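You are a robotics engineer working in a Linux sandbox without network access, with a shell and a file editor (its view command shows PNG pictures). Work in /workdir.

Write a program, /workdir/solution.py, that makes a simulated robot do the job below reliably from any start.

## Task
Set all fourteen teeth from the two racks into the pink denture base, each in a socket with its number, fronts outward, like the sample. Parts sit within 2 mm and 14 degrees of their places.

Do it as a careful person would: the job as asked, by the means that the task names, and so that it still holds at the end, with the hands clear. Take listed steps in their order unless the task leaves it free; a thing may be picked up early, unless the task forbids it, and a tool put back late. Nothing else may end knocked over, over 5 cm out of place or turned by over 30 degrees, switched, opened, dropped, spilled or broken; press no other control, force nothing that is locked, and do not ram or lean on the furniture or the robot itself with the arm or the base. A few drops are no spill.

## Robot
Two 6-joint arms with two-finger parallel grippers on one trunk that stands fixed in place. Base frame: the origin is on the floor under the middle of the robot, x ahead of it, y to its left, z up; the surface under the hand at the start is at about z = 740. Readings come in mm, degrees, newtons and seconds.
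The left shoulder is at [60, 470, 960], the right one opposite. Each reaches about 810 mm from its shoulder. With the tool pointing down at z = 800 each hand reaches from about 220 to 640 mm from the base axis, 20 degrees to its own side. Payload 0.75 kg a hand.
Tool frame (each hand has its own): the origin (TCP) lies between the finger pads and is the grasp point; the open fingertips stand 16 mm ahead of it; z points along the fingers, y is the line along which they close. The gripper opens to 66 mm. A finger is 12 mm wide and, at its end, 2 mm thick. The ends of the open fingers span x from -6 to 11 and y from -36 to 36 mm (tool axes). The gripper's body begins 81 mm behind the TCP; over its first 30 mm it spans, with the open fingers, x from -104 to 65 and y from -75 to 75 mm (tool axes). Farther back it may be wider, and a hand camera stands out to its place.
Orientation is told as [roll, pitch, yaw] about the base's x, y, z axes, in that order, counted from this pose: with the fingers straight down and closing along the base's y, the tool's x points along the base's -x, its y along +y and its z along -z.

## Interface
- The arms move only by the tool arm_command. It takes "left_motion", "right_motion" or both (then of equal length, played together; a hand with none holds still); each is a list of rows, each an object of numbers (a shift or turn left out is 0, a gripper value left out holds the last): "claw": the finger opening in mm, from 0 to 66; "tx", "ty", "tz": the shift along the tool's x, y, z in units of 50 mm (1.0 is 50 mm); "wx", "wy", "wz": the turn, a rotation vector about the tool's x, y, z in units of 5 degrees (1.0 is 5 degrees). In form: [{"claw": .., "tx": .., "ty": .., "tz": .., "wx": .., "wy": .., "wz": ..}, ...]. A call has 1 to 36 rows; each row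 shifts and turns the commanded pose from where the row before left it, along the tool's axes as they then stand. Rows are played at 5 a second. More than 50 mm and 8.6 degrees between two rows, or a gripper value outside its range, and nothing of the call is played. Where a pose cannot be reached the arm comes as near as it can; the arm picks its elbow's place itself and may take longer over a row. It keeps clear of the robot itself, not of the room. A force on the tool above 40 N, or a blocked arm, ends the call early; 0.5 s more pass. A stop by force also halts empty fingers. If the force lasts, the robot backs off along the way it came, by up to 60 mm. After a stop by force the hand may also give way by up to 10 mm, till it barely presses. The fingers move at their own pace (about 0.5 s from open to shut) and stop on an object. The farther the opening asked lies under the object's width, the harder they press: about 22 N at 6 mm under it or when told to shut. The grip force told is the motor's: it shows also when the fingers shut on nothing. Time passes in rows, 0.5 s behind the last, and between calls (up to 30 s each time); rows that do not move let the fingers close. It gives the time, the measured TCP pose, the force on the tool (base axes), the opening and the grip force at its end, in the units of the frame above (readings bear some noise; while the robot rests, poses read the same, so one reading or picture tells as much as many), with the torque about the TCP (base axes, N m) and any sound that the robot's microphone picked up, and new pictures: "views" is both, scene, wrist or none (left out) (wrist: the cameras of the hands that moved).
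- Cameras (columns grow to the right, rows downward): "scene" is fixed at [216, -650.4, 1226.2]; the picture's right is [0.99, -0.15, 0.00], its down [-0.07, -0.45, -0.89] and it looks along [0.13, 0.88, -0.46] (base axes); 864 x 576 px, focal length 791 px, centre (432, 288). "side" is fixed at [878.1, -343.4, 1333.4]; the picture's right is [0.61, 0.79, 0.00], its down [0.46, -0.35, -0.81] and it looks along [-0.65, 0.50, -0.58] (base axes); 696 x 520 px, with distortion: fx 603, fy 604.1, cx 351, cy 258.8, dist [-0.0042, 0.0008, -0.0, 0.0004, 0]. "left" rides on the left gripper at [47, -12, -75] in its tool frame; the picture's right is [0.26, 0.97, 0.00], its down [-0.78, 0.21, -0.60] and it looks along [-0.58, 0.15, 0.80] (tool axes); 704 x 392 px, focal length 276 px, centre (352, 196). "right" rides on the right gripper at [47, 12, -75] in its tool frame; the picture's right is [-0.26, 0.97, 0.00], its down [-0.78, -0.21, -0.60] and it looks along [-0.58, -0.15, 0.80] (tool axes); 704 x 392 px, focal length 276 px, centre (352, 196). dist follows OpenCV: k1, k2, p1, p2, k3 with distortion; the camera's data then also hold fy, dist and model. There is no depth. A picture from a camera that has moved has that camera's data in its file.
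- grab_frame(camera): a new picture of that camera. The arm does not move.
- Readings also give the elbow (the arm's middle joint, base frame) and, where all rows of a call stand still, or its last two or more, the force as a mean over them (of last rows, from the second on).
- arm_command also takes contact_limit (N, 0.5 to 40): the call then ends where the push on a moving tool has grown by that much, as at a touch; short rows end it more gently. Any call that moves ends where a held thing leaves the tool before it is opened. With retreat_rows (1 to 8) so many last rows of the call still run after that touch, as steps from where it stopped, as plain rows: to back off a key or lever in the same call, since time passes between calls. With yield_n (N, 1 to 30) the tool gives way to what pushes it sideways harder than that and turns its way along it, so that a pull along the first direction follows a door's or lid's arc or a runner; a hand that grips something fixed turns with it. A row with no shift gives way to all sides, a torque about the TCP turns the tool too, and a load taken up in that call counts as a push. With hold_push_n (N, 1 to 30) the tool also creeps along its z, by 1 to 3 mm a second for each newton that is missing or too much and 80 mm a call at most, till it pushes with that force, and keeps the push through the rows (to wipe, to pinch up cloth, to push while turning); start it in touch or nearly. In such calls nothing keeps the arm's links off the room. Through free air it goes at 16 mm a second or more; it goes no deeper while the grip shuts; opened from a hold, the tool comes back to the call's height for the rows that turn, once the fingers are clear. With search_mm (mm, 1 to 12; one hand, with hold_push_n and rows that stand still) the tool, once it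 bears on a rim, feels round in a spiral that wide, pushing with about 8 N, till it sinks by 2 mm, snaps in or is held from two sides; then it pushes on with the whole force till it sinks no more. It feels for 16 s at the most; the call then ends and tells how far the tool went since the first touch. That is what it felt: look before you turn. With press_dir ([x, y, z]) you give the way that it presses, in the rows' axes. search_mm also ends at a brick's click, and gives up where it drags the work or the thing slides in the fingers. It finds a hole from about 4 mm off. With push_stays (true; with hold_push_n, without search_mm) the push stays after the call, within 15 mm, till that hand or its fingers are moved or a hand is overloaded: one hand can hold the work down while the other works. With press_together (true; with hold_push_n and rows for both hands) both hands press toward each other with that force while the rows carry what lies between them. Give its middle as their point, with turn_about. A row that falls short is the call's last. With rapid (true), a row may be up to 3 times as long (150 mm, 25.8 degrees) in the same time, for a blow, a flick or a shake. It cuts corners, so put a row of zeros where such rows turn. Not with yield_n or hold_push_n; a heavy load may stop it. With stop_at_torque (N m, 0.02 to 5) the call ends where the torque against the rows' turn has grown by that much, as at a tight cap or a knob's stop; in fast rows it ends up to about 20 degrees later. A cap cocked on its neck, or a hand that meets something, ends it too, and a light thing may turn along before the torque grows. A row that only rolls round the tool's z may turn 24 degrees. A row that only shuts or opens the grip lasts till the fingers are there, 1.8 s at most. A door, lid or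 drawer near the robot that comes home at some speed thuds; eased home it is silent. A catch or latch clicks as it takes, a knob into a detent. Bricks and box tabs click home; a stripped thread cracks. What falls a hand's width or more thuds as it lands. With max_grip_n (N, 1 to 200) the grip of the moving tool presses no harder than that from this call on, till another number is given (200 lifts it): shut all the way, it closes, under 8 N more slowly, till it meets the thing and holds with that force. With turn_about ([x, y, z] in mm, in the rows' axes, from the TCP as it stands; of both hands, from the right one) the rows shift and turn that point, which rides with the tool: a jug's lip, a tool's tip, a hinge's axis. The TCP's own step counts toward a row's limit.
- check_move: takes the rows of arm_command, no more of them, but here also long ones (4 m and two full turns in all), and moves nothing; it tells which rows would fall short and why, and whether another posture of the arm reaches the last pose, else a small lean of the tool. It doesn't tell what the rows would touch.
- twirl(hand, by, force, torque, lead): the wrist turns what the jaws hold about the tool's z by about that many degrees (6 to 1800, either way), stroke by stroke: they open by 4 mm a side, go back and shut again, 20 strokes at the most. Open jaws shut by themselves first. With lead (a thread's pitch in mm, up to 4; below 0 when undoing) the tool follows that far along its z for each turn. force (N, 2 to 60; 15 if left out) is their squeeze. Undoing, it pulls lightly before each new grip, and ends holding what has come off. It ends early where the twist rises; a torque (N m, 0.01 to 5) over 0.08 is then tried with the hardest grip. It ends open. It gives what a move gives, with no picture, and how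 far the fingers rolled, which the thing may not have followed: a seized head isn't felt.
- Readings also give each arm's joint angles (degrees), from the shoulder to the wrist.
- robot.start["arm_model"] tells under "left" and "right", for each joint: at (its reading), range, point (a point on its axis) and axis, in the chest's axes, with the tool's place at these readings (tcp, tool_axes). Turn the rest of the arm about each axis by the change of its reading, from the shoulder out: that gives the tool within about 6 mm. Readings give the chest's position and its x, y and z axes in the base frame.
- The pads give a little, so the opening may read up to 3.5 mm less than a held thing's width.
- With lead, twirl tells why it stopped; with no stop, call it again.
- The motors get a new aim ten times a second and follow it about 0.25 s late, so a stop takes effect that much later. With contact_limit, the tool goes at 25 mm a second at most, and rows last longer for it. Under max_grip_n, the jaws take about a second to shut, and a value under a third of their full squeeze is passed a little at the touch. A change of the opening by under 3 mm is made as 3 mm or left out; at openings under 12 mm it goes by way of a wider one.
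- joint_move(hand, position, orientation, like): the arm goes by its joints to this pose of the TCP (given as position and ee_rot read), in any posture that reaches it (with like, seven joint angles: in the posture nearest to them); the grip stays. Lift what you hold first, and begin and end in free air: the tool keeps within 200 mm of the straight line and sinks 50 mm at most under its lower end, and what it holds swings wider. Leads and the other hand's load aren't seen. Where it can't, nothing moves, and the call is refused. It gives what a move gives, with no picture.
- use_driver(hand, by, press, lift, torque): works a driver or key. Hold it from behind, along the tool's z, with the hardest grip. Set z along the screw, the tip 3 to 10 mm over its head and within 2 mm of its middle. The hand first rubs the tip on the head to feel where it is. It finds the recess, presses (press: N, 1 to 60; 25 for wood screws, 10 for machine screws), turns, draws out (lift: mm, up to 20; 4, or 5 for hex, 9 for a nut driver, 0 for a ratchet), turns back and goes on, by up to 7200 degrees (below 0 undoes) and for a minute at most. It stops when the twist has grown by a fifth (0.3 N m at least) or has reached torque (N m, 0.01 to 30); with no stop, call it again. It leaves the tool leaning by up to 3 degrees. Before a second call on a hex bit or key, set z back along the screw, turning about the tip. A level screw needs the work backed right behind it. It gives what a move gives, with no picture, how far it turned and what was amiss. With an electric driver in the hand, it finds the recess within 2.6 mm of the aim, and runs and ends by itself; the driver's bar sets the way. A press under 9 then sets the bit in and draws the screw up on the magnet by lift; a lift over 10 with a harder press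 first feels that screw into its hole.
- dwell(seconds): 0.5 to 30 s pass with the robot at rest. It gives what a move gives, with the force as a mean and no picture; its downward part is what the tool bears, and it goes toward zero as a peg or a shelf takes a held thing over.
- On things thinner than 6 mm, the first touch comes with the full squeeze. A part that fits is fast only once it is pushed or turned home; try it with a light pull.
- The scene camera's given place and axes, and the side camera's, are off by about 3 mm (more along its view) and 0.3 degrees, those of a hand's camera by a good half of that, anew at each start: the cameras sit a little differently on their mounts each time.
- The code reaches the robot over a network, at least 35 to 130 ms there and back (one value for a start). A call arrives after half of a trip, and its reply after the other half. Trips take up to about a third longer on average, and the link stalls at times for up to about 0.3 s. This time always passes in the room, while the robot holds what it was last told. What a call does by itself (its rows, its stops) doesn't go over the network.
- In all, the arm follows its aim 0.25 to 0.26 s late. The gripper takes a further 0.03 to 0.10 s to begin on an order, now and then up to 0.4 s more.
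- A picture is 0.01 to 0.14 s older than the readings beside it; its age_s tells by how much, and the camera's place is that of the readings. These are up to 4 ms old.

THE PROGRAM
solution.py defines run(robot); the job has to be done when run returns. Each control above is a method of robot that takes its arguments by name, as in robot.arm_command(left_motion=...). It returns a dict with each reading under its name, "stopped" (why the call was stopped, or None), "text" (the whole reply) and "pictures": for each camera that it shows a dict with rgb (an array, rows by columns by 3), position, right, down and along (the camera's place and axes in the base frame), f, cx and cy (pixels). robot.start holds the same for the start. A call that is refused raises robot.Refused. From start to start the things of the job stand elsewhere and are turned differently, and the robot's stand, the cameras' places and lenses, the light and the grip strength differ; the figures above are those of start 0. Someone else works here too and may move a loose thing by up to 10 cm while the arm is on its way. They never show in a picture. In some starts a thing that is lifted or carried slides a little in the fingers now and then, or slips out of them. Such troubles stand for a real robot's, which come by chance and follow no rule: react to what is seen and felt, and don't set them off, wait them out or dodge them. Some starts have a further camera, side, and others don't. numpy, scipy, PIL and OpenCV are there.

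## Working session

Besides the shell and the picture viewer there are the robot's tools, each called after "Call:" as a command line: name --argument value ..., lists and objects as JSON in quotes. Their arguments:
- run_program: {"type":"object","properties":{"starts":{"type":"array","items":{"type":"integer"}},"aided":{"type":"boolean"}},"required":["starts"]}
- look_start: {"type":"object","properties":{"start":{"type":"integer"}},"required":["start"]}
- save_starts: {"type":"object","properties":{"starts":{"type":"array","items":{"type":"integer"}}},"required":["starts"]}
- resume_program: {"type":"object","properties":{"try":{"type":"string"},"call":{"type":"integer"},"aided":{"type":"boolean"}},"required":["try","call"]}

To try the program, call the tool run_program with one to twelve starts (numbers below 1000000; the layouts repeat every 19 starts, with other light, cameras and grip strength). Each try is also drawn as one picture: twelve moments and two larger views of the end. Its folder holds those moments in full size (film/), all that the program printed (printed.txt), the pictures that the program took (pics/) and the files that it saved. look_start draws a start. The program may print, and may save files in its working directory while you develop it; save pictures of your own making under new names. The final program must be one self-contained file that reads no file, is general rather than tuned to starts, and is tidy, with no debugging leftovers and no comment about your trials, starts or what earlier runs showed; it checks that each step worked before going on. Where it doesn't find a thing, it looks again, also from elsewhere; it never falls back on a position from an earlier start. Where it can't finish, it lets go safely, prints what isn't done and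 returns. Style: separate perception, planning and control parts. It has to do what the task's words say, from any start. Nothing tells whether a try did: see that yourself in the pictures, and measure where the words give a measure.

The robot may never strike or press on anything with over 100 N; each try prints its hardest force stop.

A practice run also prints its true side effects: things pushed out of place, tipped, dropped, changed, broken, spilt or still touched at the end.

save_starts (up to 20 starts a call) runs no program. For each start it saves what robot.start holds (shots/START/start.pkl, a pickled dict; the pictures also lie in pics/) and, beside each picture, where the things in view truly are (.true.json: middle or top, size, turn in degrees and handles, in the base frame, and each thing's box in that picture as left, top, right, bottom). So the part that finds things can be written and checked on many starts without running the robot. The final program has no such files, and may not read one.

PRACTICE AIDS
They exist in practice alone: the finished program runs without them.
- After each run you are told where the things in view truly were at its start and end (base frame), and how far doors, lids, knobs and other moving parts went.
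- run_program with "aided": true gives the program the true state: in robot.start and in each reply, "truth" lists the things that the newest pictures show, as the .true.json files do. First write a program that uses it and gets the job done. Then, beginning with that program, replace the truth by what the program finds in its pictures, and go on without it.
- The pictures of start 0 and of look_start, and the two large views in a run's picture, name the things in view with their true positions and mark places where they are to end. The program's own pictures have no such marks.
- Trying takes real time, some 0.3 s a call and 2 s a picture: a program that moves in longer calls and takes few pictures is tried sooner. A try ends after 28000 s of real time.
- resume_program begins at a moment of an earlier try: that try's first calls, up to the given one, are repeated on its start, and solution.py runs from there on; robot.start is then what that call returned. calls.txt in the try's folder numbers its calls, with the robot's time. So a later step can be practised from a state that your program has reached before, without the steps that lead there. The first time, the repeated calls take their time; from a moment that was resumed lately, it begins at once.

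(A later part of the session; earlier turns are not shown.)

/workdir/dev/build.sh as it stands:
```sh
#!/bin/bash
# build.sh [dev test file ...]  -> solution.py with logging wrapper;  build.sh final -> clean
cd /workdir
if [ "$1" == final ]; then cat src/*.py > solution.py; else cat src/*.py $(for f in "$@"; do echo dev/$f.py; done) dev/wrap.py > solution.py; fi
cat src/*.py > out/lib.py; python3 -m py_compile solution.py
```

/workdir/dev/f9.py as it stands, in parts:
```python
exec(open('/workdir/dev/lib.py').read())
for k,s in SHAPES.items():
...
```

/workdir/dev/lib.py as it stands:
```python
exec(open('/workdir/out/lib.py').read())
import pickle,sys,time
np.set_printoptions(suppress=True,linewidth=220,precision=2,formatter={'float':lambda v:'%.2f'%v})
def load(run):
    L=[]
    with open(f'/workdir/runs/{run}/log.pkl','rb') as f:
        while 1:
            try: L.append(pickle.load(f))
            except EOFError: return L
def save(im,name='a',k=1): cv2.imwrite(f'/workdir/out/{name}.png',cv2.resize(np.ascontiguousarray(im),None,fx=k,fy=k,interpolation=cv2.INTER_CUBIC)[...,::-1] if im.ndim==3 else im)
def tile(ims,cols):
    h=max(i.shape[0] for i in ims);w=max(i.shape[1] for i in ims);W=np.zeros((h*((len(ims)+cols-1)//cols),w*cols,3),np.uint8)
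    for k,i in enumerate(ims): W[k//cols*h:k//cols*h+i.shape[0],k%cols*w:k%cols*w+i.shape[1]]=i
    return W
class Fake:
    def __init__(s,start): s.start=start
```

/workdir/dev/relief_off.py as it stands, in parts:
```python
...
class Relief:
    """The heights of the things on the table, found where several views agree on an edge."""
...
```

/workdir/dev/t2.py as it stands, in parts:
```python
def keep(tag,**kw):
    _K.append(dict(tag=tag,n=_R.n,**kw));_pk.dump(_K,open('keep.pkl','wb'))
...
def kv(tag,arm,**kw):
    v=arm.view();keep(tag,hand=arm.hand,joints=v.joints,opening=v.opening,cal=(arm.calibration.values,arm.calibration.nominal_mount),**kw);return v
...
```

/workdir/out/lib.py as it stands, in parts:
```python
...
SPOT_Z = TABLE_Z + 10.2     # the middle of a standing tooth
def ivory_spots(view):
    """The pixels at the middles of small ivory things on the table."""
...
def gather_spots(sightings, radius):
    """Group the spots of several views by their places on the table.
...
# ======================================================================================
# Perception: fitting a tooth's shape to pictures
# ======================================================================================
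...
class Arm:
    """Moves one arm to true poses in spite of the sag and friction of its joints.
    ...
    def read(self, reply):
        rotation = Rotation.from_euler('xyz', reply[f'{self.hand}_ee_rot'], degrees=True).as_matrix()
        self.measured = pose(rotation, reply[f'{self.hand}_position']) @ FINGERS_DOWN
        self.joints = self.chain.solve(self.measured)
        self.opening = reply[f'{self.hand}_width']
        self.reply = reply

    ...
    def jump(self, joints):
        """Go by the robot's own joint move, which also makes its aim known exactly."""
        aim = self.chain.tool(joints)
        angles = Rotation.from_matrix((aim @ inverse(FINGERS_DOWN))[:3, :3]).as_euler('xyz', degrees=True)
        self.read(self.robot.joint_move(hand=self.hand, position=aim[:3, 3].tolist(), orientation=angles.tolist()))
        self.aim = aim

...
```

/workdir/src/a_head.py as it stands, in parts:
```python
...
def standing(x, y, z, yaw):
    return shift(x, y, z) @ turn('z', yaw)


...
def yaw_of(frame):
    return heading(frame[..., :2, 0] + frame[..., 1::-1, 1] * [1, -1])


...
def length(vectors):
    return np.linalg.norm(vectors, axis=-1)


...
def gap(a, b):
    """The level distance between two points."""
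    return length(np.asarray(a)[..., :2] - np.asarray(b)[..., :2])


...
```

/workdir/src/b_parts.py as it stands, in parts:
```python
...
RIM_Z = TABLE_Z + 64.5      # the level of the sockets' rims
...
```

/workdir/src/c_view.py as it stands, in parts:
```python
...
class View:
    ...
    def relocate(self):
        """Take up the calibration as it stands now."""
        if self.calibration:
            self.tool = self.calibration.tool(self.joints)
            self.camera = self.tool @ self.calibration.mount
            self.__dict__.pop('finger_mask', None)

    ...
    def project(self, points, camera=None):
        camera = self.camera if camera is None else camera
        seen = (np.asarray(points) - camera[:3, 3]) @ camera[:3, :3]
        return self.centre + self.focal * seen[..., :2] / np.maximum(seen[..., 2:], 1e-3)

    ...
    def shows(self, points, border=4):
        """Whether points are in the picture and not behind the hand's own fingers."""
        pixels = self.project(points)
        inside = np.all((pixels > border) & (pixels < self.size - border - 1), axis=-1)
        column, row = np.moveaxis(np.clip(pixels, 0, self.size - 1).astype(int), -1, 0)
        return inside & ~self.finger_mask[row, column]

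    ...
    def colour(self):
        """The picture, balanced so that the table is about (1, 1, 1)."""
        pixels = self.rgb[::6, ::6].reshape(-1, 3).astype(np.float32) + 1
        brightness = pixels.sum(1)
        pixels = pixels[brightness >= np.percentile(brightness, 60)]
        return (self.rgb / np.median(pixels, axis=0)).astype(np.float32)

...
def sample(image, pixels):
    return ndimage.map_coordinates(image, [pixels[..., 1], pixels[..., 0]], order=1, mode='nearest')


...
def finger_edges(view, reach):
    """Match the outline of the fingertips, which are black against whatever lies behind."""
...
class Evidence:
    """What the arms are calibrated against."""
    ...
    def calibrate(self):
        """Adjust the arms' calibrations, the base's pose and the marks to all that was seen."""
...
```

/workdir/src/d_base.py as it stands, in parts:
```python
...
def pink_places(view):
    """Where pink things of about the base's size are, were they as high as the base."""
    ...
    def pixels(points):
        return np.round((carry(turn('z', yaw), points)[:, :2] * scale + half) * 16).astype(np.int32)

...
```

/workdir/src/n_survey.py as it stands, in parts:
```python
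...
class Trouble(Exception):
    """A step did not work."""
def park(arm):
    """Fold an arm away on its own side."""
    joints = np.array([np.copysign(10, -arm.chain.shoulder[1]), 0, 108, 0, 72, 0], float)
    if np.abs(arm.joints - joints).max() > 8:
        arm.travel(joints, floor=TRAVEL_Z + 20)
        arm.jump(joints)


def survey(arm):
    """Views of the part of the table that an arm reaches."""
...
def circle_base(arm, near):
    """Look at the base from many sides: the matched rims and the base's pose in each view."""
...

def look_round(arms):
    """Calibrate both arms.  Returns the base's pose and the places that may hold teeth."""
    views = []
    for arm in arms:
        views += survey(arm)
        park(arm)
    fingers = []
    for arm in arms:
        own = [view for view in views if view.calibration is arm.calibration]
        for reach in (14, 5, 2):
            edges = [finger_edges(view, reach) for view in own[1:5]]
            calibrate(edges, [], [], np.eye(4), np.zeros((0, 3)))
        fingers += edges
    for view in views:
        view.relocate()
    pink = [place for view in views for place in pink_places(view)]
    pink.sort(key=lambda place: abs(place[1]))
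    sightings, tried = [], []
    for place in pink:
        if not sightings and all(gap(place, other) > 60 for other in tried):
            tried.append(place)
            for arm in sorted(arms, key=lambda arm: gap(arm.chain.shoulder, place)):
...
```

View /workdir/start0/pics/000_scene.png

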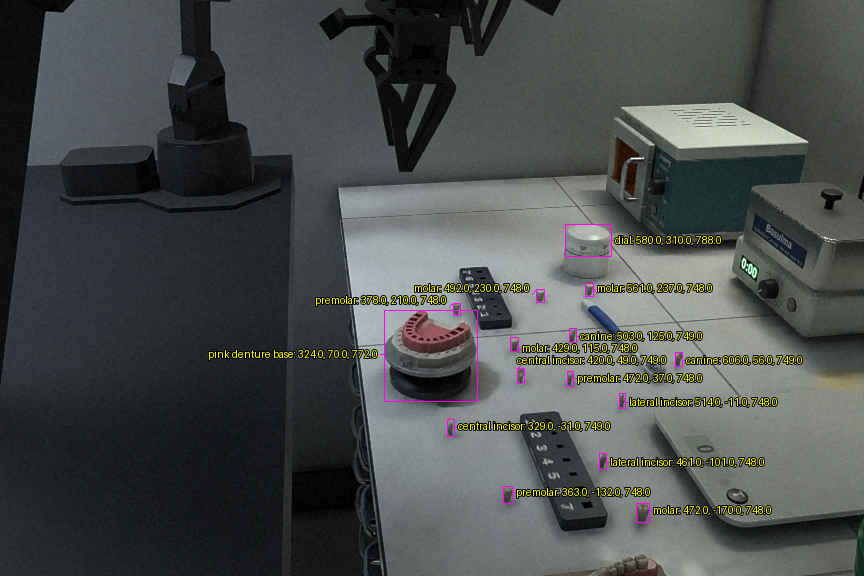

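```bash
cd /workdir; ls runs/010_start0 runs/010_start0/film; head -c 9000 runs/010_start0/out.txt; python3 -c "
import pickle
L=pickle.load(open('out/lay.pkl','rb'))
for t in L[3]: print(t)
"
```

```text
runs/010_start0:
calls.txt
film
film.png
keep.pkl
log.pkl
out.txt
pics
printed.txt
solution.py

runs/010_start0/film:
00_0s.png
01_36s.png
02_62s.png
03_101s.png
04_153s.png
05_195s.png
06_275s.png
07_349s.png
08_481s.png
09_663s.png
10_735s.png
11_824s.png
#33 t75 base [323.34 71.14 804.00] -42.56624335377276
#33 t75 ----- molar [561.0, 237.0, 748.0] 3.0
#36 t88 examined molar [559.85 237.83 738.84] 1.8 3 margin 1.42 off [0.81 -0.53 0.86 0.27 -0.19 -1.01]
#36 t88 plan left 7 left side False lean 0 w 9.8 cost 0.0 room 7.0
#38 t97 pre [-0.28 -0.08 0.00 0.00 0.00 0.49] 1146
#39 t99 glide err [-0.76 0.58 -1.95 -0.00 -0.11 0.08]
#44 t105 settle True [-0.39 -0.24 -0.27]
#45 t105 at [0.30 -0.01 0.00 0.00 0.00 -1.32] 1726
#46 t106 grip 200 8.6 22.0 moved [-0.20 -0.11 -0.10 -0.00 -0.10 0.00]
#47 t108 lift 8.6
#49 t113 over 8.6
#49 t113 base 99 [-0.09 0.18 -0.02 -0.01 0.01 0.11]
#50 t114 base 92 [-0.17 0.09 0.01 -0.02 0.02 0.11]
#54 t120 settled True 3 [0.14 1.00 3.11]
#56 t121 down [0.30 -0.79 -3.67] 8.6 [1.8, -1.1, -1.5]
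#57 t122 deeper [0.81 -0.08 -7.96] 8.6
#58 t124 open [0.83 0.06 -7.86] 12.7
#60 t127 ----- molar [492.0, 230.0, 748.0] -69.0
#63 t136 examined molar [490.93 230.25 738.35] 112.8 3 margin 1.68 off [0.56 -0.42 1.01 0.57 -0.12 -1.01]
#63 t136 plan left 6 right side True lean 0 w 9.0 cost 1.0 room 7.0
#65 t146 pre [-0.52 -0.12 0.00 0.00 0.00 -0.60] 967
#66 t148 glide err [-0.21 -1.06 -0.43 0.18 0.04 0.06]
#68 t150 settle True [0.40 -0.23 -0.16]
#69 t150 at [-0.01 0.31 -0.00 0.00 0.00 -1.63] 1308
#70 t151 grip 200 7.7 22.3 moved [-0.09 0.50 -0.60 -0.00 0.00 -0.00]
#71 t153 lift 7.7
#73 t158 over 7.7
#73 t158 base 142 [-0.62 -0.48 -0.27 0.01 -0.00 0.14]
#74 t160 base 138 [-0.68 -0.68 0.03 0.01 -0.01 0.18]
#81 t169 settled True 6 [0.01 -0.50 3.75]
#83 t170 down [0.26 0.42 -2.41] 7.7 [-2.5, 2.4, 0.4]
#84 t171 deeper [-0.02 -0.29 -8.22] 7.4
#85 t173 open [-0.16 -0.90 -8.33] 11.5
#87 t176 ----- molar [429.0, 115.0, 748.0] 7.0
#90 t184 examined molar [427.48 116.16 738.23] 4.7 3 margin 1.42 off [-0.50 -0.34 -0.61 -0.61 0.68 0.15]
#90 t184 plan left 6 left side False lean 0 w 9.8 cost 0.0 room 7.0
#92 t193 pre [0.58 0.13 0.00 0.00 0.00 2.91] 1271
#93 t195 glide err [-0.21 -0.52 -1.69 0.10 -0.26 0.04]
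#97 t200 settle True [0.13 -0.37 0.52]
#98 t200 at [-0.17 -0.30 -0.00 0.00 0.00 0.72] 1754
#99 t201 grip 8 9.4 5.3 moved [-0.09 -0.11 -0.10 -0.00 -0.00 -0.00]
#100 t202 lift 9.1
#102 t207 over 9.1
#102 t207 base 96 [-0.29 0.13 0.28 0.02 0.00 0.22]
#103 t209 base 79 [-0.38 0.09 0.13 0.03 -0.00 0.24]
#112 t220 settled False 8 [0.72 1.20 2.57]
#114 t221 down [-0.01 -0.55 -3.79] 8.9 [1.0, -2.3, -0.6]
#115 t222 deeper [0.90 -0.26 -8.82] 8.9
#116 t223 open [0.90 -0.26 -8.72] 13.9
#118 t226 ----- molar [472.0, -170.0, 748.0] -104.0
#123 t239 examined molar [470.48 -169.61 738.30] 76.0 3 margin 1.68 off [-0.79 -0.65 -0.04 -0.13 -0.61 1.18]
#123 t239 plan right 7 right side False lean 16 w 9.8 cost 1.4 room 7.0
#125 t248 pre [-0.79 0.08 0.00 0.00 0.00 -0.94] 984
#126 t250 glide err [-0.25 -0.68 -1.19 0.16 0.17 -0.11]
#128 t252 settle True [0.06 -0.28 -0.10]
#129 t252 at [-0.12 -0.17 0.00 0.00 0.00 0.02] 1780
#130 t253 grip 8 9.1 13.1 moved [-0.26 -0.06 -0.13 0.08 -0.10 -0.09]
#131 t255 lift 8.9
#133 t259 over 8.9
#133 t259 base 111 [-0.22 -0.15 0.26 0.00 0.00 0.21]
#134 t262 base 65 [0.02 -0.49 0.35 0.00 0.01 0.15]
#137 t266 settled True 2 [0.52 0.42 3.45]
#139 t267 down [-0.88 0.14 -0.12] 8.9 [-4.9, -9.8, -1.9]
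#145 t274 settled True 5 [0.54 0.14 2.96]
#147 t275 down [0.24 -0.43 -1.24] 8.9 [2.4, 6.0, -0.4]
#156 t286 settled False 8 [0.53 0.29 2.81]
#158 t287 down [-0.80 -0.19 -5.22] 8.9 [-2.5, -5.3, -0.9]
#159 t288 deeper [0.53 -0.12 -8.21] 8.9
#160 t290 open [0.60 0.33 -8.19] 13.0
#162 t292 ----- premolar [378.0, 210.0, 748.0] 68.0
#167 t306 examined premolar [376.70 210.87 738.26] 70.3 3 margin 1.93 off [0.48 -0.59 0.77 0.83 -0.08 -1.08]
#167 t306 plan left 5 left side False lean 0 w 8.2 cost 0.0 room 4.0
#169 t314 pre [-0.20 0.23 -0.00 0.00 0.00 -0.10] 544
#170 t315 glide err [0.69 1.89 0.97 -0.22 -0.05 0.03]
#174 t320 settle True [-0.04 0.32 0.07]
#175 t320 at [0.31 0.16 -0.00 0.00 0.00 0.17] 521
#176 t322 grip 200 7.0 22.4 moved [-0.09 0.35 -0.10 -0.10 -0.10 0.00]
#177 t323 lift 7.0
#179 t328 over 7.0
#179 t328 base 93 [-0.21 0.60 1.32 0.01 0.06 0.11]
#180 t330 base 91 [-0.80 0.70 1.38 0.01 0.06 0.11]
#189 t341 settled False 8 [0.55 0.63 2.83]
#191 t342 down [-0.47 -1.12 -3.23] 7.0 [-0.1, 0.7, -0.6]
#192 t344 open [-0.34 -1.16 -3.13] 11.0
#194 t347 ----- premolar [376.0, 165.0, 748.0] 129.0
#197 t355 examined premolar [375.01 165.87 738.38] 126.9 3 margin 1.77 off [0.29 -0.37 0.97 0.36 -0.83 -1.18]
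#197 t355 plan left 4 right side True lean 0 w 5.9 cost 1.0 room 7.0
#199 t364 pre [-0.58 0.24 -0.00 0.00 0.00 2.30] 466
#200 t366 glide err [0.22 -1.65 1.76 0.24 -0.03 0.09]
#202 t368 settle True [-0.38 -0.13 -0.03]
#203 t368 at [0.05 0.15 -0.00 0.00 0.00 -2.96] 799
#204 t369 grip 200 4.6 21.6 moved [0.42 -0.05 -0.20 -0.00 -0.10 -0.00]
#205 t371 lift 4.6
#207 t375 over 4.6
#207 t375 base 99 [-0.79 -0.13 1.14 0.02 0.03 -0.62]
#208 t377 base 114 [-0.75 -0.34 0.69 0.02 0.04 -0.55]
#215 t386 settled True 6 [0.54 -0.60 2.98]
#217 t387 down [0.23 0.67 -2.18] 4.6 [-1.3, 2.0, -0.5]
#218 t388 deeper [0.46 -0.35 -7.26] 4.6
#219 t389 open [0.12 -0.57 -7.16] 9.1
#221 t392 ----- premolar [472.0, 37.0, 748.0] -15.0
#224 t399 examined premolar [470.72 37.99 739.17] 163.4 3 margin 2.01 off [1.58 0.52 -0.57 -1.50 -0.59 0.02]
#224 t399 plan left 4 left side False lean -8 w 8.2 cost 1.1 room 5.5
#226 t408 pre [-0.85 0.36 0.00 0.00 0.00 -0.49] 532
#227 t410 glide err [0.60 0.29 -2.07 0.07 0.03 0.10]
#230 t413 settle True [-0.09 0.01 0.58]
#231 t413 at [0.15 0.20 -0.00 0.00 0.00 -2.73] 941
#232 t414 grip 8 7.2 16.4 moved [-0.31 0.11 -0.54 0.01 -0.20 -0.10]
#233 t416 lift 7.2
#235 t420 over 7.2
#235 t420 base 139 [-0.07 0.51 1.13 0.01 0.02 0.23]
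#236 t422 base 88 [-0.15 0.60 1.06 0.01 0.02 0.24]
#245 t433 settled False 8 [-0.09 0.68 2.91]
#247 t434 down [-0.41 0.73 2.61] 7.2 [3.4, -5.9, 6.5]
#251 t439 settled True 3 [0.60 0.75 3.22]
#253 t440 down [0.29 0.75 2.74] 7.2 [0.2, 1.6, 5.1]
#257 t445 settled True 3 [0.89 0.83 2.92]
#259 t446 down [0.42 1.23 2.34] 7.2 [-0.4, 0.2, 6.5]
#260 t448 deeper [0.84 2.30 1.62] 7.2
#261 t449 open [1.02 2.03 1.52] 11.3
#263 t452 ----- lateral incisor [514.0, -11.0, 748.0] -126.0
#268 t465 examined lateral incisor [513.09 -10.83 738.45] -127.0 3 margin 2.73 off [-0.20 -0.63 0.32 0.38 -0.64 0.75]
#268 t465 plan left 2 left side True lean 25 w 5.4 cost 4.9 room 7.0
#272 t479 pre [0.58 -0.01 -0.00 0.00 0.00 2.06] 371
#273 t481 glide err [-0.50 -2.15 -0.91 0.09 -0.05 -0.06]
#279 t488 settle False [1.18 -1.02 1.23]
#280 t488 at [-0.63 0.76 0.00 0.00 0.00 2.84] 567
#281 t489 grip 8 4.3 9.3 moved [-0.77 -0.16 -1.41 -0.04 0.10 -0.10]
#282 t491 lift 4.3
#284 t495 over 4.3
#284 t495 base 100 [-0.78 -1.68 -0.21 -0.01 -0.00 -0.02]
#285 t496 base 72 [-0.94 -1.79 -0.19 -0.01 -0.01 -0.03]
#292 t505 settled True 6 [1.04 0.11 2.35]
#294 t506 down [0.09 -0.00 -1.25] 4.3 [-0.7, -0.8, 2.6]
#301 t515 settled True 6 [1.17 0.18 2.45]
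#303 t516 down [-0.67 -0.19 -1.34] 4.3 [-0.4, 1.7, 0.9]
#311 t525 settled True 7 [0.76 0.34 2.86]
#313 t526 down [-0.62 0.33 -1.23] 4.3 [-1.2, 4.1, 1.0]
#314 t529 deeper [1.89 2.02 -2.60] 4.6
#315 t530 open [2.27 1.48 -1.71] 9.1
#317 t533 ----- lateral incisor [461.0, -101.0, 748.0] 70.0
#322 t546 examined lateral incisor [459.30 -100.26 738.60] 69.9 3 margin 3.01 off [-0.55 -0.18 -0.45 0.02 0.59 0.25]
#322 t546 plan right 2 right side False lean 16 w 5.0 cost 2.0 room 7.0
#324 t554 pre [-0.09 -0.26 -0.00 0.00 0.00 1.48] 607
#325 t556 glide err [1.76 0.73 2.24 -0.09 0.16 -0.22]
#329 t560 settle True [-0.02 0.27 0.34]
#330 t560 at [-0.14 0.19 -0.00 0.00 0.00 -0.26] 665
#331 t562 grip 200 4.6 21.5 moved [-0.52 0.42 -0.30 -0.15 -0.22 -0.19]
#332 t563 lift 4.6
#334 t568 over 4.6
#334 t568 base 85 [-0.11 -0.23 0.02 0.01 0.01 -0.13]
#335 t569 base 73 [-0.21 -0.18 0.11 0.01 0.01 -0.15]
#337 t572 settled True 1 [-0.21 0.56 2.68]
#339 t573 down [-0.54 -0.50 -3.07] 4.6 [-2.8, -10.0, -2.2]
#340 t574 deeper [0.12 0.03 -7.44] 4.6
#341 t575 open [0.01 0.29 -7.94] 9.1
#343 t578 ----- premolar [363.0, -132.0, 748.0] -72.0
#346 t587 examined premolar [361.88 -130.88 738.46] 107.7 3 margin 3.13 off [-0.58 0.61 -0.05 -0.12 0.69 0.24]
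#346 t587 plan right 5 right side False lean 16 w 8.2 cost 1.3 room 5.0
#348 t594 pre [-0.05 0.46 0.00 0.00 0.00 -0.12] 871
#349 t596 glide err [1.09 0.70 2.27 -0.14 0.20 0.12]
#350 t597 settle True [-0.11 -0.10 0.63]
#351 t597 at [0.20 -0.17 0.00 0.00 0.00 -0.52] 1172
#352 t598 grip 200 7.2 22.4 moved [0.26 -0.11 -0.06 0.07 0.11 0.29]
#353 t600 lift 7.2
#355 t604 over 7.2
#355 t604 base 63 [-0.41 -0.84 1.04 -0.01 -0.00 0.08]
#356 t606 base 129 [-0.08 -0.89 1.07 -0.01 0.00 0.05]
#361 t612 settled True 4 [0.71 0.63 2.75]
#363 t614 down [-0.65 -0.25 -2.01] 7.2 [-2.7, -6.1, -1.0]
#364 t615 deeper [0.29 0.06 -3.97] 7.2
#365 t616 open [0.29 0.06 -3.97] 12.0
#367 t619 ----- central incisor [420.0, 49.0, 749.0] -174.0
#372 t633 examined central incisor [419.07 49.18 739.26] -173.7 3 margin 1.38 off [-0.05 -0.62 -0.45 -0.56 1.18 -0.96]
#372 t633 plan left 1 left side False lea{'name': 'pink denture base', 'centre': [540.0, 349.0, 772.0], 'size': [100.0, 100.0, 64.0], 'yaw': -10.0, 'tilt': 0, 'foot_top_z': [740.0, 804.0], 'box': [282, 107, 356, 184]}
{'name': 'central incisor', 'centre': [566.0, 49.0, 749.0], 'size': [7.0, 6.0, 17.0], 'yaw': -85.0, 'tilt': 0, 'foot_top_z': [740.0, 757.0]}
{'name': 'lateral incisor', 'centre': [490.0, -71.0, 748.0], 'size': [5.0, 6.0, 16.0], 'yaw': -172.0, 'tilt': 0, 'foot_top_z': [740.0, 756.0]}
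{'name': 'canine', 'centre': [520.0, -66.0, 749.0], 'size': [7.0, 7.0, 18.0], 'yaw': 108.0, 'tilt': 0, 'foot_top_z': [740.0, 758.0]}
{'name': 'premolar', 'centre': [379.0, -40.0, 748.0], 'size': [6.0, 8.0, 16.0], 'yaw': 43.0, 'tilt': 0, 'foot_top_z': [740.0, 756.0]}
{'name': 'premolar', 'centre': [451.0, -15.0, 748.0], 'size': [6.0, 8.0, 16.0], 'yaw': -19.0, 'tilt': 0, 'foot_top_z': [740.0, 756.0]}
{'name': 'molar', 'centre': [576.0, 233.0, 748.0], 'size': [9.0, 10.0, 15.0], 'yaw': -116.0, 'tilt': 0, 'foot_top_z': [740.0, 755.0]}
{'name': 'molar', 'centre': [458.0, 263.0, 748.0], 'size': [9.0, 10.0, 15.0], 'yaw': -158.0, 'tilt': 0, 'foot_top_z': [740.0, 755.0], 'box': [256, 60, 266, 69]}
{'name': 'central incisor', 'centre': [414.0, 122.0, 749.0], 'size': [7.0, 6.0, 17.0], 'yaw': -140.0, 'tilt': 0, 'foot_top_z': [740.0, 757.0]}
{'name': 'lateral incisor', 'centre': [484.0, -135.0, 748.0], 'size': [5.0, 6.0, 16.0], 'yaw': 163.0, 'tilt': 0, 'foot_top_z': [740.0, 756.0]}
{'name': 'canine', 'centre': [383.0, -251.0, 749.0], 'size': [7.0, 7.0, 18.0], 'yaw': 12.0, 'tilt': 0, 'foot_top_z': [740.0, 758.0]}
{'name': 'premolar', 'centre': [594.0, 29.0, 748.0], 'size': [6.0, 8.0, 16.0], 'yaw': -110.0, 'tilt': 0, 'foot_top_z': [740.0, 756.0]}
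{'name': 'premolar', 'centre': [619.0, 59.0, 748.0], 'size': [6.0, 8.0, 16.0], 'yaw': -24.0, 'tilt': 0, 'foot_top_z': [740.0, 756.0]}
{'name': 'molar', 'centre': [437.0, -41.0, 748.0], 'size': [9.0, 10.0, 15.0], 'yaw': -15.0, 'tilt': 0, 'foot_top_z': [740.0, 755.0]}
{'name': 'molar', 'centre': [536.0, -130.0, 744.0], 'size': [9.0, 10.0, 15.0], 'yaw': -179.0, 'tilt': 81, 'foot_top_z': [738.0, 749.0]}
{'name': 'tooth rack', 'centre': [562.0, -163.0, 746.0], 'size': [150.0, 40.0, 13.0], 'yaw': -96.0, 'tilt': 0, 'foot_top_z': [740.0, 753.0]}
```

```bash
cd /workdir; cat dev/f1.py; cat dev/f3.py; cat dev/f6.py; cat > dev/g1.py <<'E'
exec(open('/workdir/dev/lib.py').read())
K=pickle.load(open('/workdir/runs/010_start14/keep.pkl','rb'));L=load('010_start14')
G=[k for k in K if 'hand' in k]
idx=[i for i,k in enumerate(G) if k['tag']=='pre'][8]
ims=[]
for k in G[idx-1:idx+11]:
    im=L[k['n']]['pictures'][k['hand']]['rgb'].copy();cv2.putText(im,k['tag'],(5,20),0,.7,(0,255,0),2);ims.append(im)
save(tile(ims,3))
E
python3 dev/g1.py
```

```text
exec(open('/workdir/dev/kv.py').read())
K=keeps(sys.argv[1]);G=groups(K);ims=[]
for i in eval(sys.argv[2]):
    g=G[i];row=[]
    for tag in 'at grip lift over hover low down open after'.split():
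        x=[k for k in g if k['tag']==tag]
        if not x: row.append(np.zeros((9,9,3),np.uint8));continue
        k=x[-1];v=k['view'];c=v.project(carry(v.tool,[4.3,0,19]))
        if tag=='after': c=v.project(carry(k['base'],next(s for s in SOCKETS if s.name==k['socket']).frame[:3,3]))
        row.append(crop(v,c,56,64,3,'%d %s'%(i,tag)))
    ims+=row
save(tile(ims,9))
exec(open('/workdir/dev/kv.py').read())
ims=[]
for run in sys.argv[1:]:
  for i,g in enumerate(groups(keeps(run))):
    d={k['tag']:k for k in g}
    if 'lift' not in d: continue
    sh=SHAPES[d['lift']['kind']];R=[];t=time.time()
    for tag in('lift','grip','over'):
        m,P=fit_in_hand([d[tag]['view']],sh,d['lift']['held'],(.8,.35,.6,8,10,6));R.append(m)
        if tag=='lift': ims.append(picture(P,m,2,'%d'%i));u=P.unexplained(m)
    print(i,sh.kind[:7],'u %.2f'%u,R[0].change,'tip',R[0].frame[:3,3]-R[0].expected[:3,3],'| grip',R[1].frame[:3,3]-R[0].frame[:3,3],(R[1].change-R[0].change)[3:].round(),'over',R[2].frame[:3,3]-R[0].frame[:3,3],(R[2].change-R[0].change)[3:].round(),'%.1f'%(time.time()-t))
save(tile(ims,5))
exec(open('/workdir/dev/kv.py').read())
class Replay:
    Refused=KeyError
    def __init__(s,L): s.L=L;s.start=L[0];s.n=0
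    def __getattr__(s,name):
        def call(**kw):
            s.n+=1;assert s.L[s.n]['call']==name,(s.n,name,s.L[s.n]['call']);return s.L[s.n]
        return call
for run in sys.argv[1:]:
    L=load(run);R=Replay(L);arms=[Arm(R,h) for h in('left','right')]
    for a in arms: a.jump(np.zeros(6))
    calls=[];_c=calibrate
    def calibrate(*a): r=_c(*a);calls.append((a,r));return r
    base,_,views=look_round(arms);calibrate=_c;print(R.n,base[:3,3],calls[-1][1][2])
    K=keeps(run);G=groups(K);A={a.hand:a for a in arms};E=[]
    for g in G:
        ex=[k for k in g if k['tag']=='examine'];V=[View(L[k['n']]['pictures'][k['hand']],A[k['hand']].calibration,k['joints'],k['opening']) for k in ex]
        P=Patches(V,hull(shift(*ex[0]['place'][:2],740)));t=time.time();M=recognise_standing(P,ex[0]['place'],list(SHAPES));m=M[0];alt=([x for x in M if not x.resembles(m,35)]+M[-1:])[0]
        print(m.shape.kind,m.frame[:3,3],'%.1f'%yaw_of(m.frame),'margin %.2f u %.2f'%(alt.cost/m.cost,P.unexplained(m)),m.offsets.ravel(),'%.1f'%(time.time()-t))
        p=carry(m.frame,(0,0,9));E.append((p,[(v,v.project(p)+o) for v,o in zip(V,m.offsets)]))
    (fingers,rims,spots,_,_),(base,marks,_)=calls[-1]
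    for v in [e.view for e in fingers+rims]+[s[0] for s in spots]+[v for _,x in E for v,_ in x]:
        for key in('rgb','colour','redness','pink','yellowness','finger_mask'): v.__dict__.pop(key,None)
    import __main__
    pickle.dump((fingers,rims,spots,base,marks,E,[a.calibration for a in arms]),open(f'out/cal_{run}.pkl','wb'))
```

View /workdir/out/a.png

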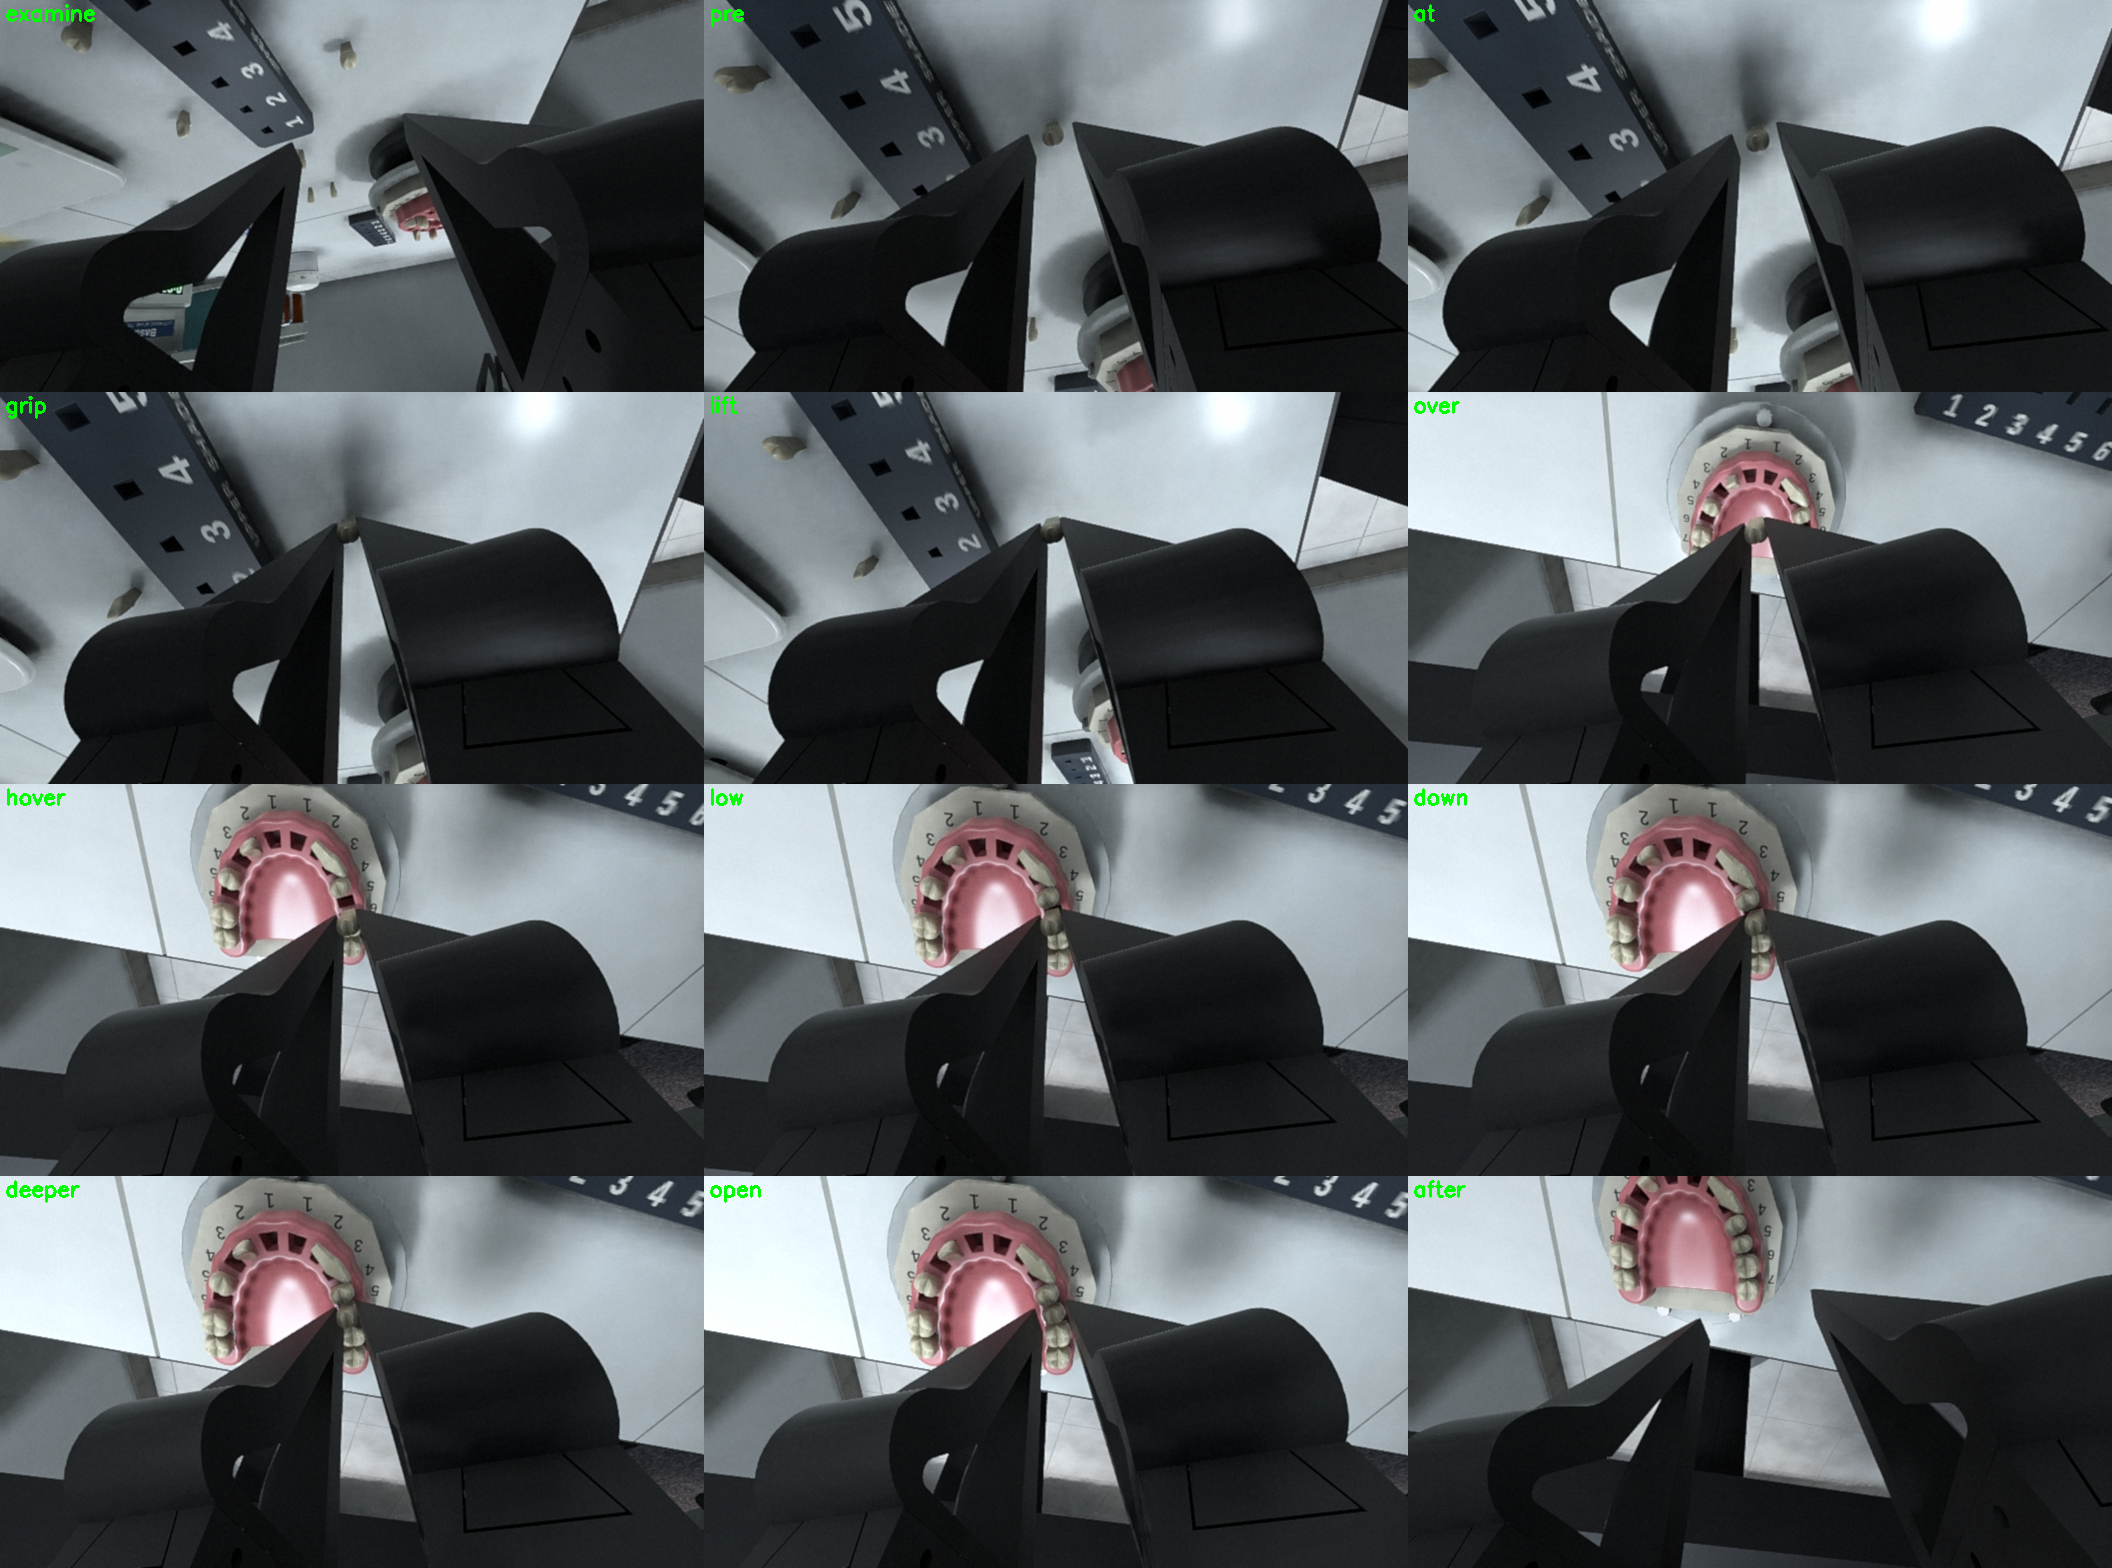

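```bash
cd /workdir; python3 - <<'E'
import re
s=open('src/n_survey.py').read()
i=s.index('def look_round')
s=s[:i]+'''def find_base(arms, views):
    """Let the arms circle each pink thing until one proves to be the base; its sightings."""
    tried = []
    for place in sorted((place for view in views for place in pink_places(view)), key=lambda place: abs(place[1])):
        if all(gap(place, other) > 60 for other in tried):
            tried.append(place)
            sightings = []
            for arm in sorted(arms, key=lambda arm: gap(arm.chain.shoulder, place)):
                sightings += circle_base(arm, place)
                park(arm)
            if sightings:
                return sightings
    raise Trouble('the pink base was not found')


def look_round(arms):
    """Calibrate both arms.  Returns the evidence for that, and the ivory spots in all views."""
    evidence, views = Evidence(), []
    for arm in arms:
        own = survey(arm)
        park(arm)
        for reach in (14, 5, 2):
            fingers = [finger_edges(view, reach) for view in own[1:5]]
            Evidence(fingers).calibrate()
        evidence.fingers += fingers
        views += own
    for view in views:
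        view.relocate()
    sightings = find_base(arms, views)
    evidence.rims = [edges for edges, _ in sightings]
    evidence.base = standing(*sightings[0][1][:2, 3], RIM_Z, yaw_of(sightings[0][1]))
    evidence.calibrate()
    seen = [(view, ivory_spots(view)) for view in views + [edges.view for edges in evidence.rims]]
    for radius in (10, 6, 4):
        for view in views:
            view.relocate()
        marks, votes, chances, spots = gather_spots(seen, radius)
        sure = (votes >= 3) & (votes > 0.5 * chances)
        numbers = np.cumsum(sure) - 1
        evidence.marks, evidence.levels = marks[sure], [(SPOT_Z, 1.0)] * sure.sum()
        evidence.spots = [(view, numbers[which[sure[which]]], pixels[sure[which]]) for view, which, pixels in spots]
        evidence.calibrate()
    return evidence, seen
'''
s=s.replace("""def look_round(arms):
    \"\"\"Calibrate both arms.  Returns the evidence for that, and the ivory spots in all views.\"\"\"
    evidence, views = Evidence(), []
    for arm in arms:
        own = survey(arm)
        park(arm)
        for reach in (14, 5, 2):
            fingers = [finger_edges(view, reach) for view in own[1:5]]
            Evidence(fingers).calibrate()
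        evidence.fingers += fingers
        views += own
    for view in views:
        view.relocate()
""","""def look_round(arms):
    \"\"\"Calibrate both arms.  Returns the evidence for that, and the ivory spots in all views.\"\"\"
    evidence, views = Evidence(), []
    for arm in arms:
        own = survey(arm)
        park(arm)
        for reach in (14, 5, 2):
            fingers = [finger_edges(view, reach) for view in own[1:5]]
            Evidence(fingers).calibrate()
        evidence.fingers += fingers
        views += own
    for view in views:
        view.relocate()
""")
open('src/n_survey.py','w').write(s)
E
grep -n "marks\[:, 2\]" old/src_010/c_view.py; cat dev/relief_off.py | head -70; cat dev/f7.py | head -30; dev/build.sh t2
```

```text
# ======================================================================================
# Perception: how high things stand on the table
# ======================================================================================

class Relief:
    """The heights of the things on the table, found where several views agree on an edge."""

    CORNER = np.array([140.0, -520.0])
    CELL = 1.5
    COUNTS = (470, 694)

    def __init__(self, views):
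        cells = np.indices(self.COUNTS).transpose(1, 2, 0) * self.CELL + self.CORNER
        levels = np.r_[0:24:3, 24:60:4, 60:130:6]
        agreement = np.array([self.agreement(views, TABLE_Z + level) for level in levels])
        found = (agreement.max(0) > 0.55) & (agreement.max(0) > agreement[:2].max(0) + 0.25)
        found = ndimage.binary_opening(found, np.ones((3, 3)))
        self.places = cells
        self.heights = ndimage.median_filter(np.where(found, levels[agreement.argmax(0)], 0), 5) + TABLE_Z

    def agreement(self, views, z):
        """How alike the views look in each cell when they are laid on a level plane."""
        def local(image):
            return cv2.blur(image, (7, 7))

        total, squares, count = 0, 0, 0
        for view in views:
            plane = np.array([[0, self.CELL, self.CORNER[0]], [self.CELL, 0, self.CORNER[1]], [0, 0, z]])
            plane[:, 2] -= view.camera[:3, 3]
            lens = np.array([[view.focal, 0, view.centre[0]], [0, view.focal, view.centre[1]], [0, 0, 1]])
            warp = lens @ view.camera[:3, :3].T @ plane
            image = cv2.warpPerspective(view.texture, warp, self.COUNTS[::-1], flags=cv2.INTER_LINEAR | cv2.WARP_INVERSE_MAP)
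            depth = warp[2, 0] * np.arange(self.COUNTS[1]) + (warp[2, 1] * np.arange(self.COUNTS[0]) + warp[2, 2])[:, None]
            seen = (local(image[..., 1]) > 0.99) & (depth > 30) & (depth < 380)
            detail = image[..., 0] - cv2.GaussianBlur(image[..., 0], (0, 0), 2)
            detail = seen * detail / np.sqrt(local(detail ** 2) + 0.015 ** 2)
            total, squares, count = total + detail, squares + detail ** 2, count + seen
        return local(total ** 2 - squares) / np.maximum(count * (count - 1), 8)


exec(open('/workdir/dev/lib.py').read())
def study(run,ext=(),rs=1.2,use=True,verbose=False):
    fingers,rims,spots,base,marks,E,cals,H=pickle.load(open(f'out/cal_{run}.pkl','rb'))
    V=list(dict.fromkeys([e.view for e in fingers+rims]+[s[0] for s in spots]+[v for _,x in E for v,_ in x]+[h[1] for h in H]));grp=[[v for v in V if v.calibration is c] for c in cals]
    X=dict(gain=[.01]*6,link=[1.5]*3,axis=[.3]*10,focal=[.01],sag2=[.5]*4,tool=[.5]*2,off=[1.5]*6,scale=[.01],sin=[.5]*12,dist=[.01],tilt=[.3]*2,woff=[1.5]*2,rimz=[1.]);names=[k for k in ext];sp=np.r_[Calibration.SPREAD,np.concatenate([X[k] for k in names]+[[]])];n=len(sp)
    P0=np.array([p for p,_ in E]);P0[:,2]=749
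    def cams(x):
        out={};M={};F={}
        for c,g,y in zip(cals,grp,x[:2*n].reshape(2,n)*sp):
            c.values=y[:19];e={};i=19
            for k in names: e[k]=y[i:i+len(X[k])];i+=len(X[k])
            J=np.array([v.joints for v in g]);q=J+c.joint_errors(J)
            if 'gain' in e: q=q+e['gain']*(J-J.mean(0))
            if 'sin' in e: q=q+e['sin'][:6]*np.sin(np.radians(J))+e['sin'][6:]*np.cos(np.radians(J))
            if 'sag2' in e: q[:,1:5]+=e['sag2']*np.tanh(c.chain.levers(J)[:,1:5]/15)
            ch=c.chain;f=shift(*ch.shoulder+y[10:13]);ln=np.array([0,ch.upper,ch.fore,0,0,ch.hand]);ln[[1,2,5]]+=e.get('link',0)
            if 'tilt' in e: f=f@turn('x',e['tilt'][0])@turn('y',e['tilt'][1])
            for j in range(6):
                if 'woff' in e and j==5: f=f@shift(*e['woff'],0)
                if 'axis' in e and j<5: f=f@turn('x',e['axis'][2*j])@turn('y' if ch.AXES[j]=='z' else 'z',e['axis'][2*j+1])
                if 'off' in e and j in(1,3,5): f=f@shift(e['off'][j-1],e['off'][j],0)
                f=f@turn(ch.AXES[j],q[:,j])@shift(0,0,ln[j])
            M[c]=c.mount;out.update(zip(g,f@M[c]))
            for v in g: v.focal=v.__dict__.setdefault('f0',v.focal)*(1+e.get('focal',[0])[0])
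        return out,M,(1+e.get('scale',[0])[0],e.get('rimz',[0])[0])
    def parts(x):
        C,M,s=cams(x);b=inverse(base@standing(x[2*n],x[2*n+1],0,x[2*n+2]));mk=marks+x[2*n+3:2*n+3+marks.size].reshape(-1,3);pp=P0+np.c_[x[2*n+3+marks.size:].reshape(-1,2),np.zeros(len(E))]
        def cam(v):
            c=inverse(base@standing(x[2*n],x[2*n+1],0,x[2*n+2]))@C[v];c[2,3]-=s[1];c[:3,3]/=s[0];return c
        return (np.concatenate([e.errors(M[e.view.calibration]) for e in fingers]),[e.errors(cam(e.view)) for e in rims],np.concatenate([(v.project(mk[w],C[v])-px).ravel() for v,w,px in spots]),
```

```bash
cd /workdir; grep -n "heights\|SPOT_Z" old/src_010/c_view.py | head; cat > dev/rp.py <<'E'
exec(open('/workdir/dev/kv.py').read())
class Replay:
    Refused=KeyError
    def __init__(s,L): s.L=L;s.start=L[0];s.n=0
    def __getattr__(s,name):
        def call(**kw):
            s.n+=1;assert s.L[s.n]['call']==name,(s.n,name,s.L[s.n]['call']);return s.L[s.n]
        return call
def replay(run):
    L=load(run);R=Replay(L);arms=[Arm(R,h) for h in('left','right')]
    for a in arms: a.jump(np.zeros(6))
    ev,seen=look_round(arms);return L,R,arms,ev,seen
E
cat > dev/g2.py <<'E'
exec(open('/workdir/dev/rp.py').read());exec(open('/workdir/dev/relief_off.py').read())
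ims=[]
for run in sys.argv[1:]:
    t=time.time();L,R,arms,ev,seen=replay(run);print(time.time()-t,ev.base[:3,3],len(seen))
    V=[v for v,_ in seen]
    for v in V: v.texture=np.dstack([v.colour.mean(2),~v.finger_mask]).astype(np.float32)
    t=time.time();r=Relief(V);print(time.time()-t)
    G=np.dstack([r.places,np.full(r.places.shape[:2],740.)]);S=[];
    for v in V:
        im=sample(v.colour.mean(2),v.project(G));ok=v.shows(G)&(length(G-v.camera[:3,3])<400);S.append(np.where(ok,im,np.nan))
    med=np.nan_to_num(np.nanmedian(S,0))
    a=cv2.applyColorMap(np.clip((r.heights-740)*3,0,255).astype(np.uint8),cv2.COLORMAP_JET)[...,::-1]
    ims+=[np.dstack([np.clip(med*200,0,255).astype(np.uint8)]*3),a]
    pickle.dump((np.array(S,np.float16)),open(f'out/S_{run}.pkl','wb'))
save(tile(ims,2))
E
export OMP_NUM_THREADS=1 OPENBLAS_NUM_THREADS=1; python3 dev/g2.py 010_start0 010_start14
```

```text
11.188463926315308 [323.77 70.57 804.50] 21
6.223013877868652
15.91568922996521 [379.38 5.71 804.50] 28
6.829627275466919/workdir/dev/g2.py:11: RuntimeWarning: All-NaN slice encountered
  med=np.nan_to_num(np.nanmedian(S,0))
```

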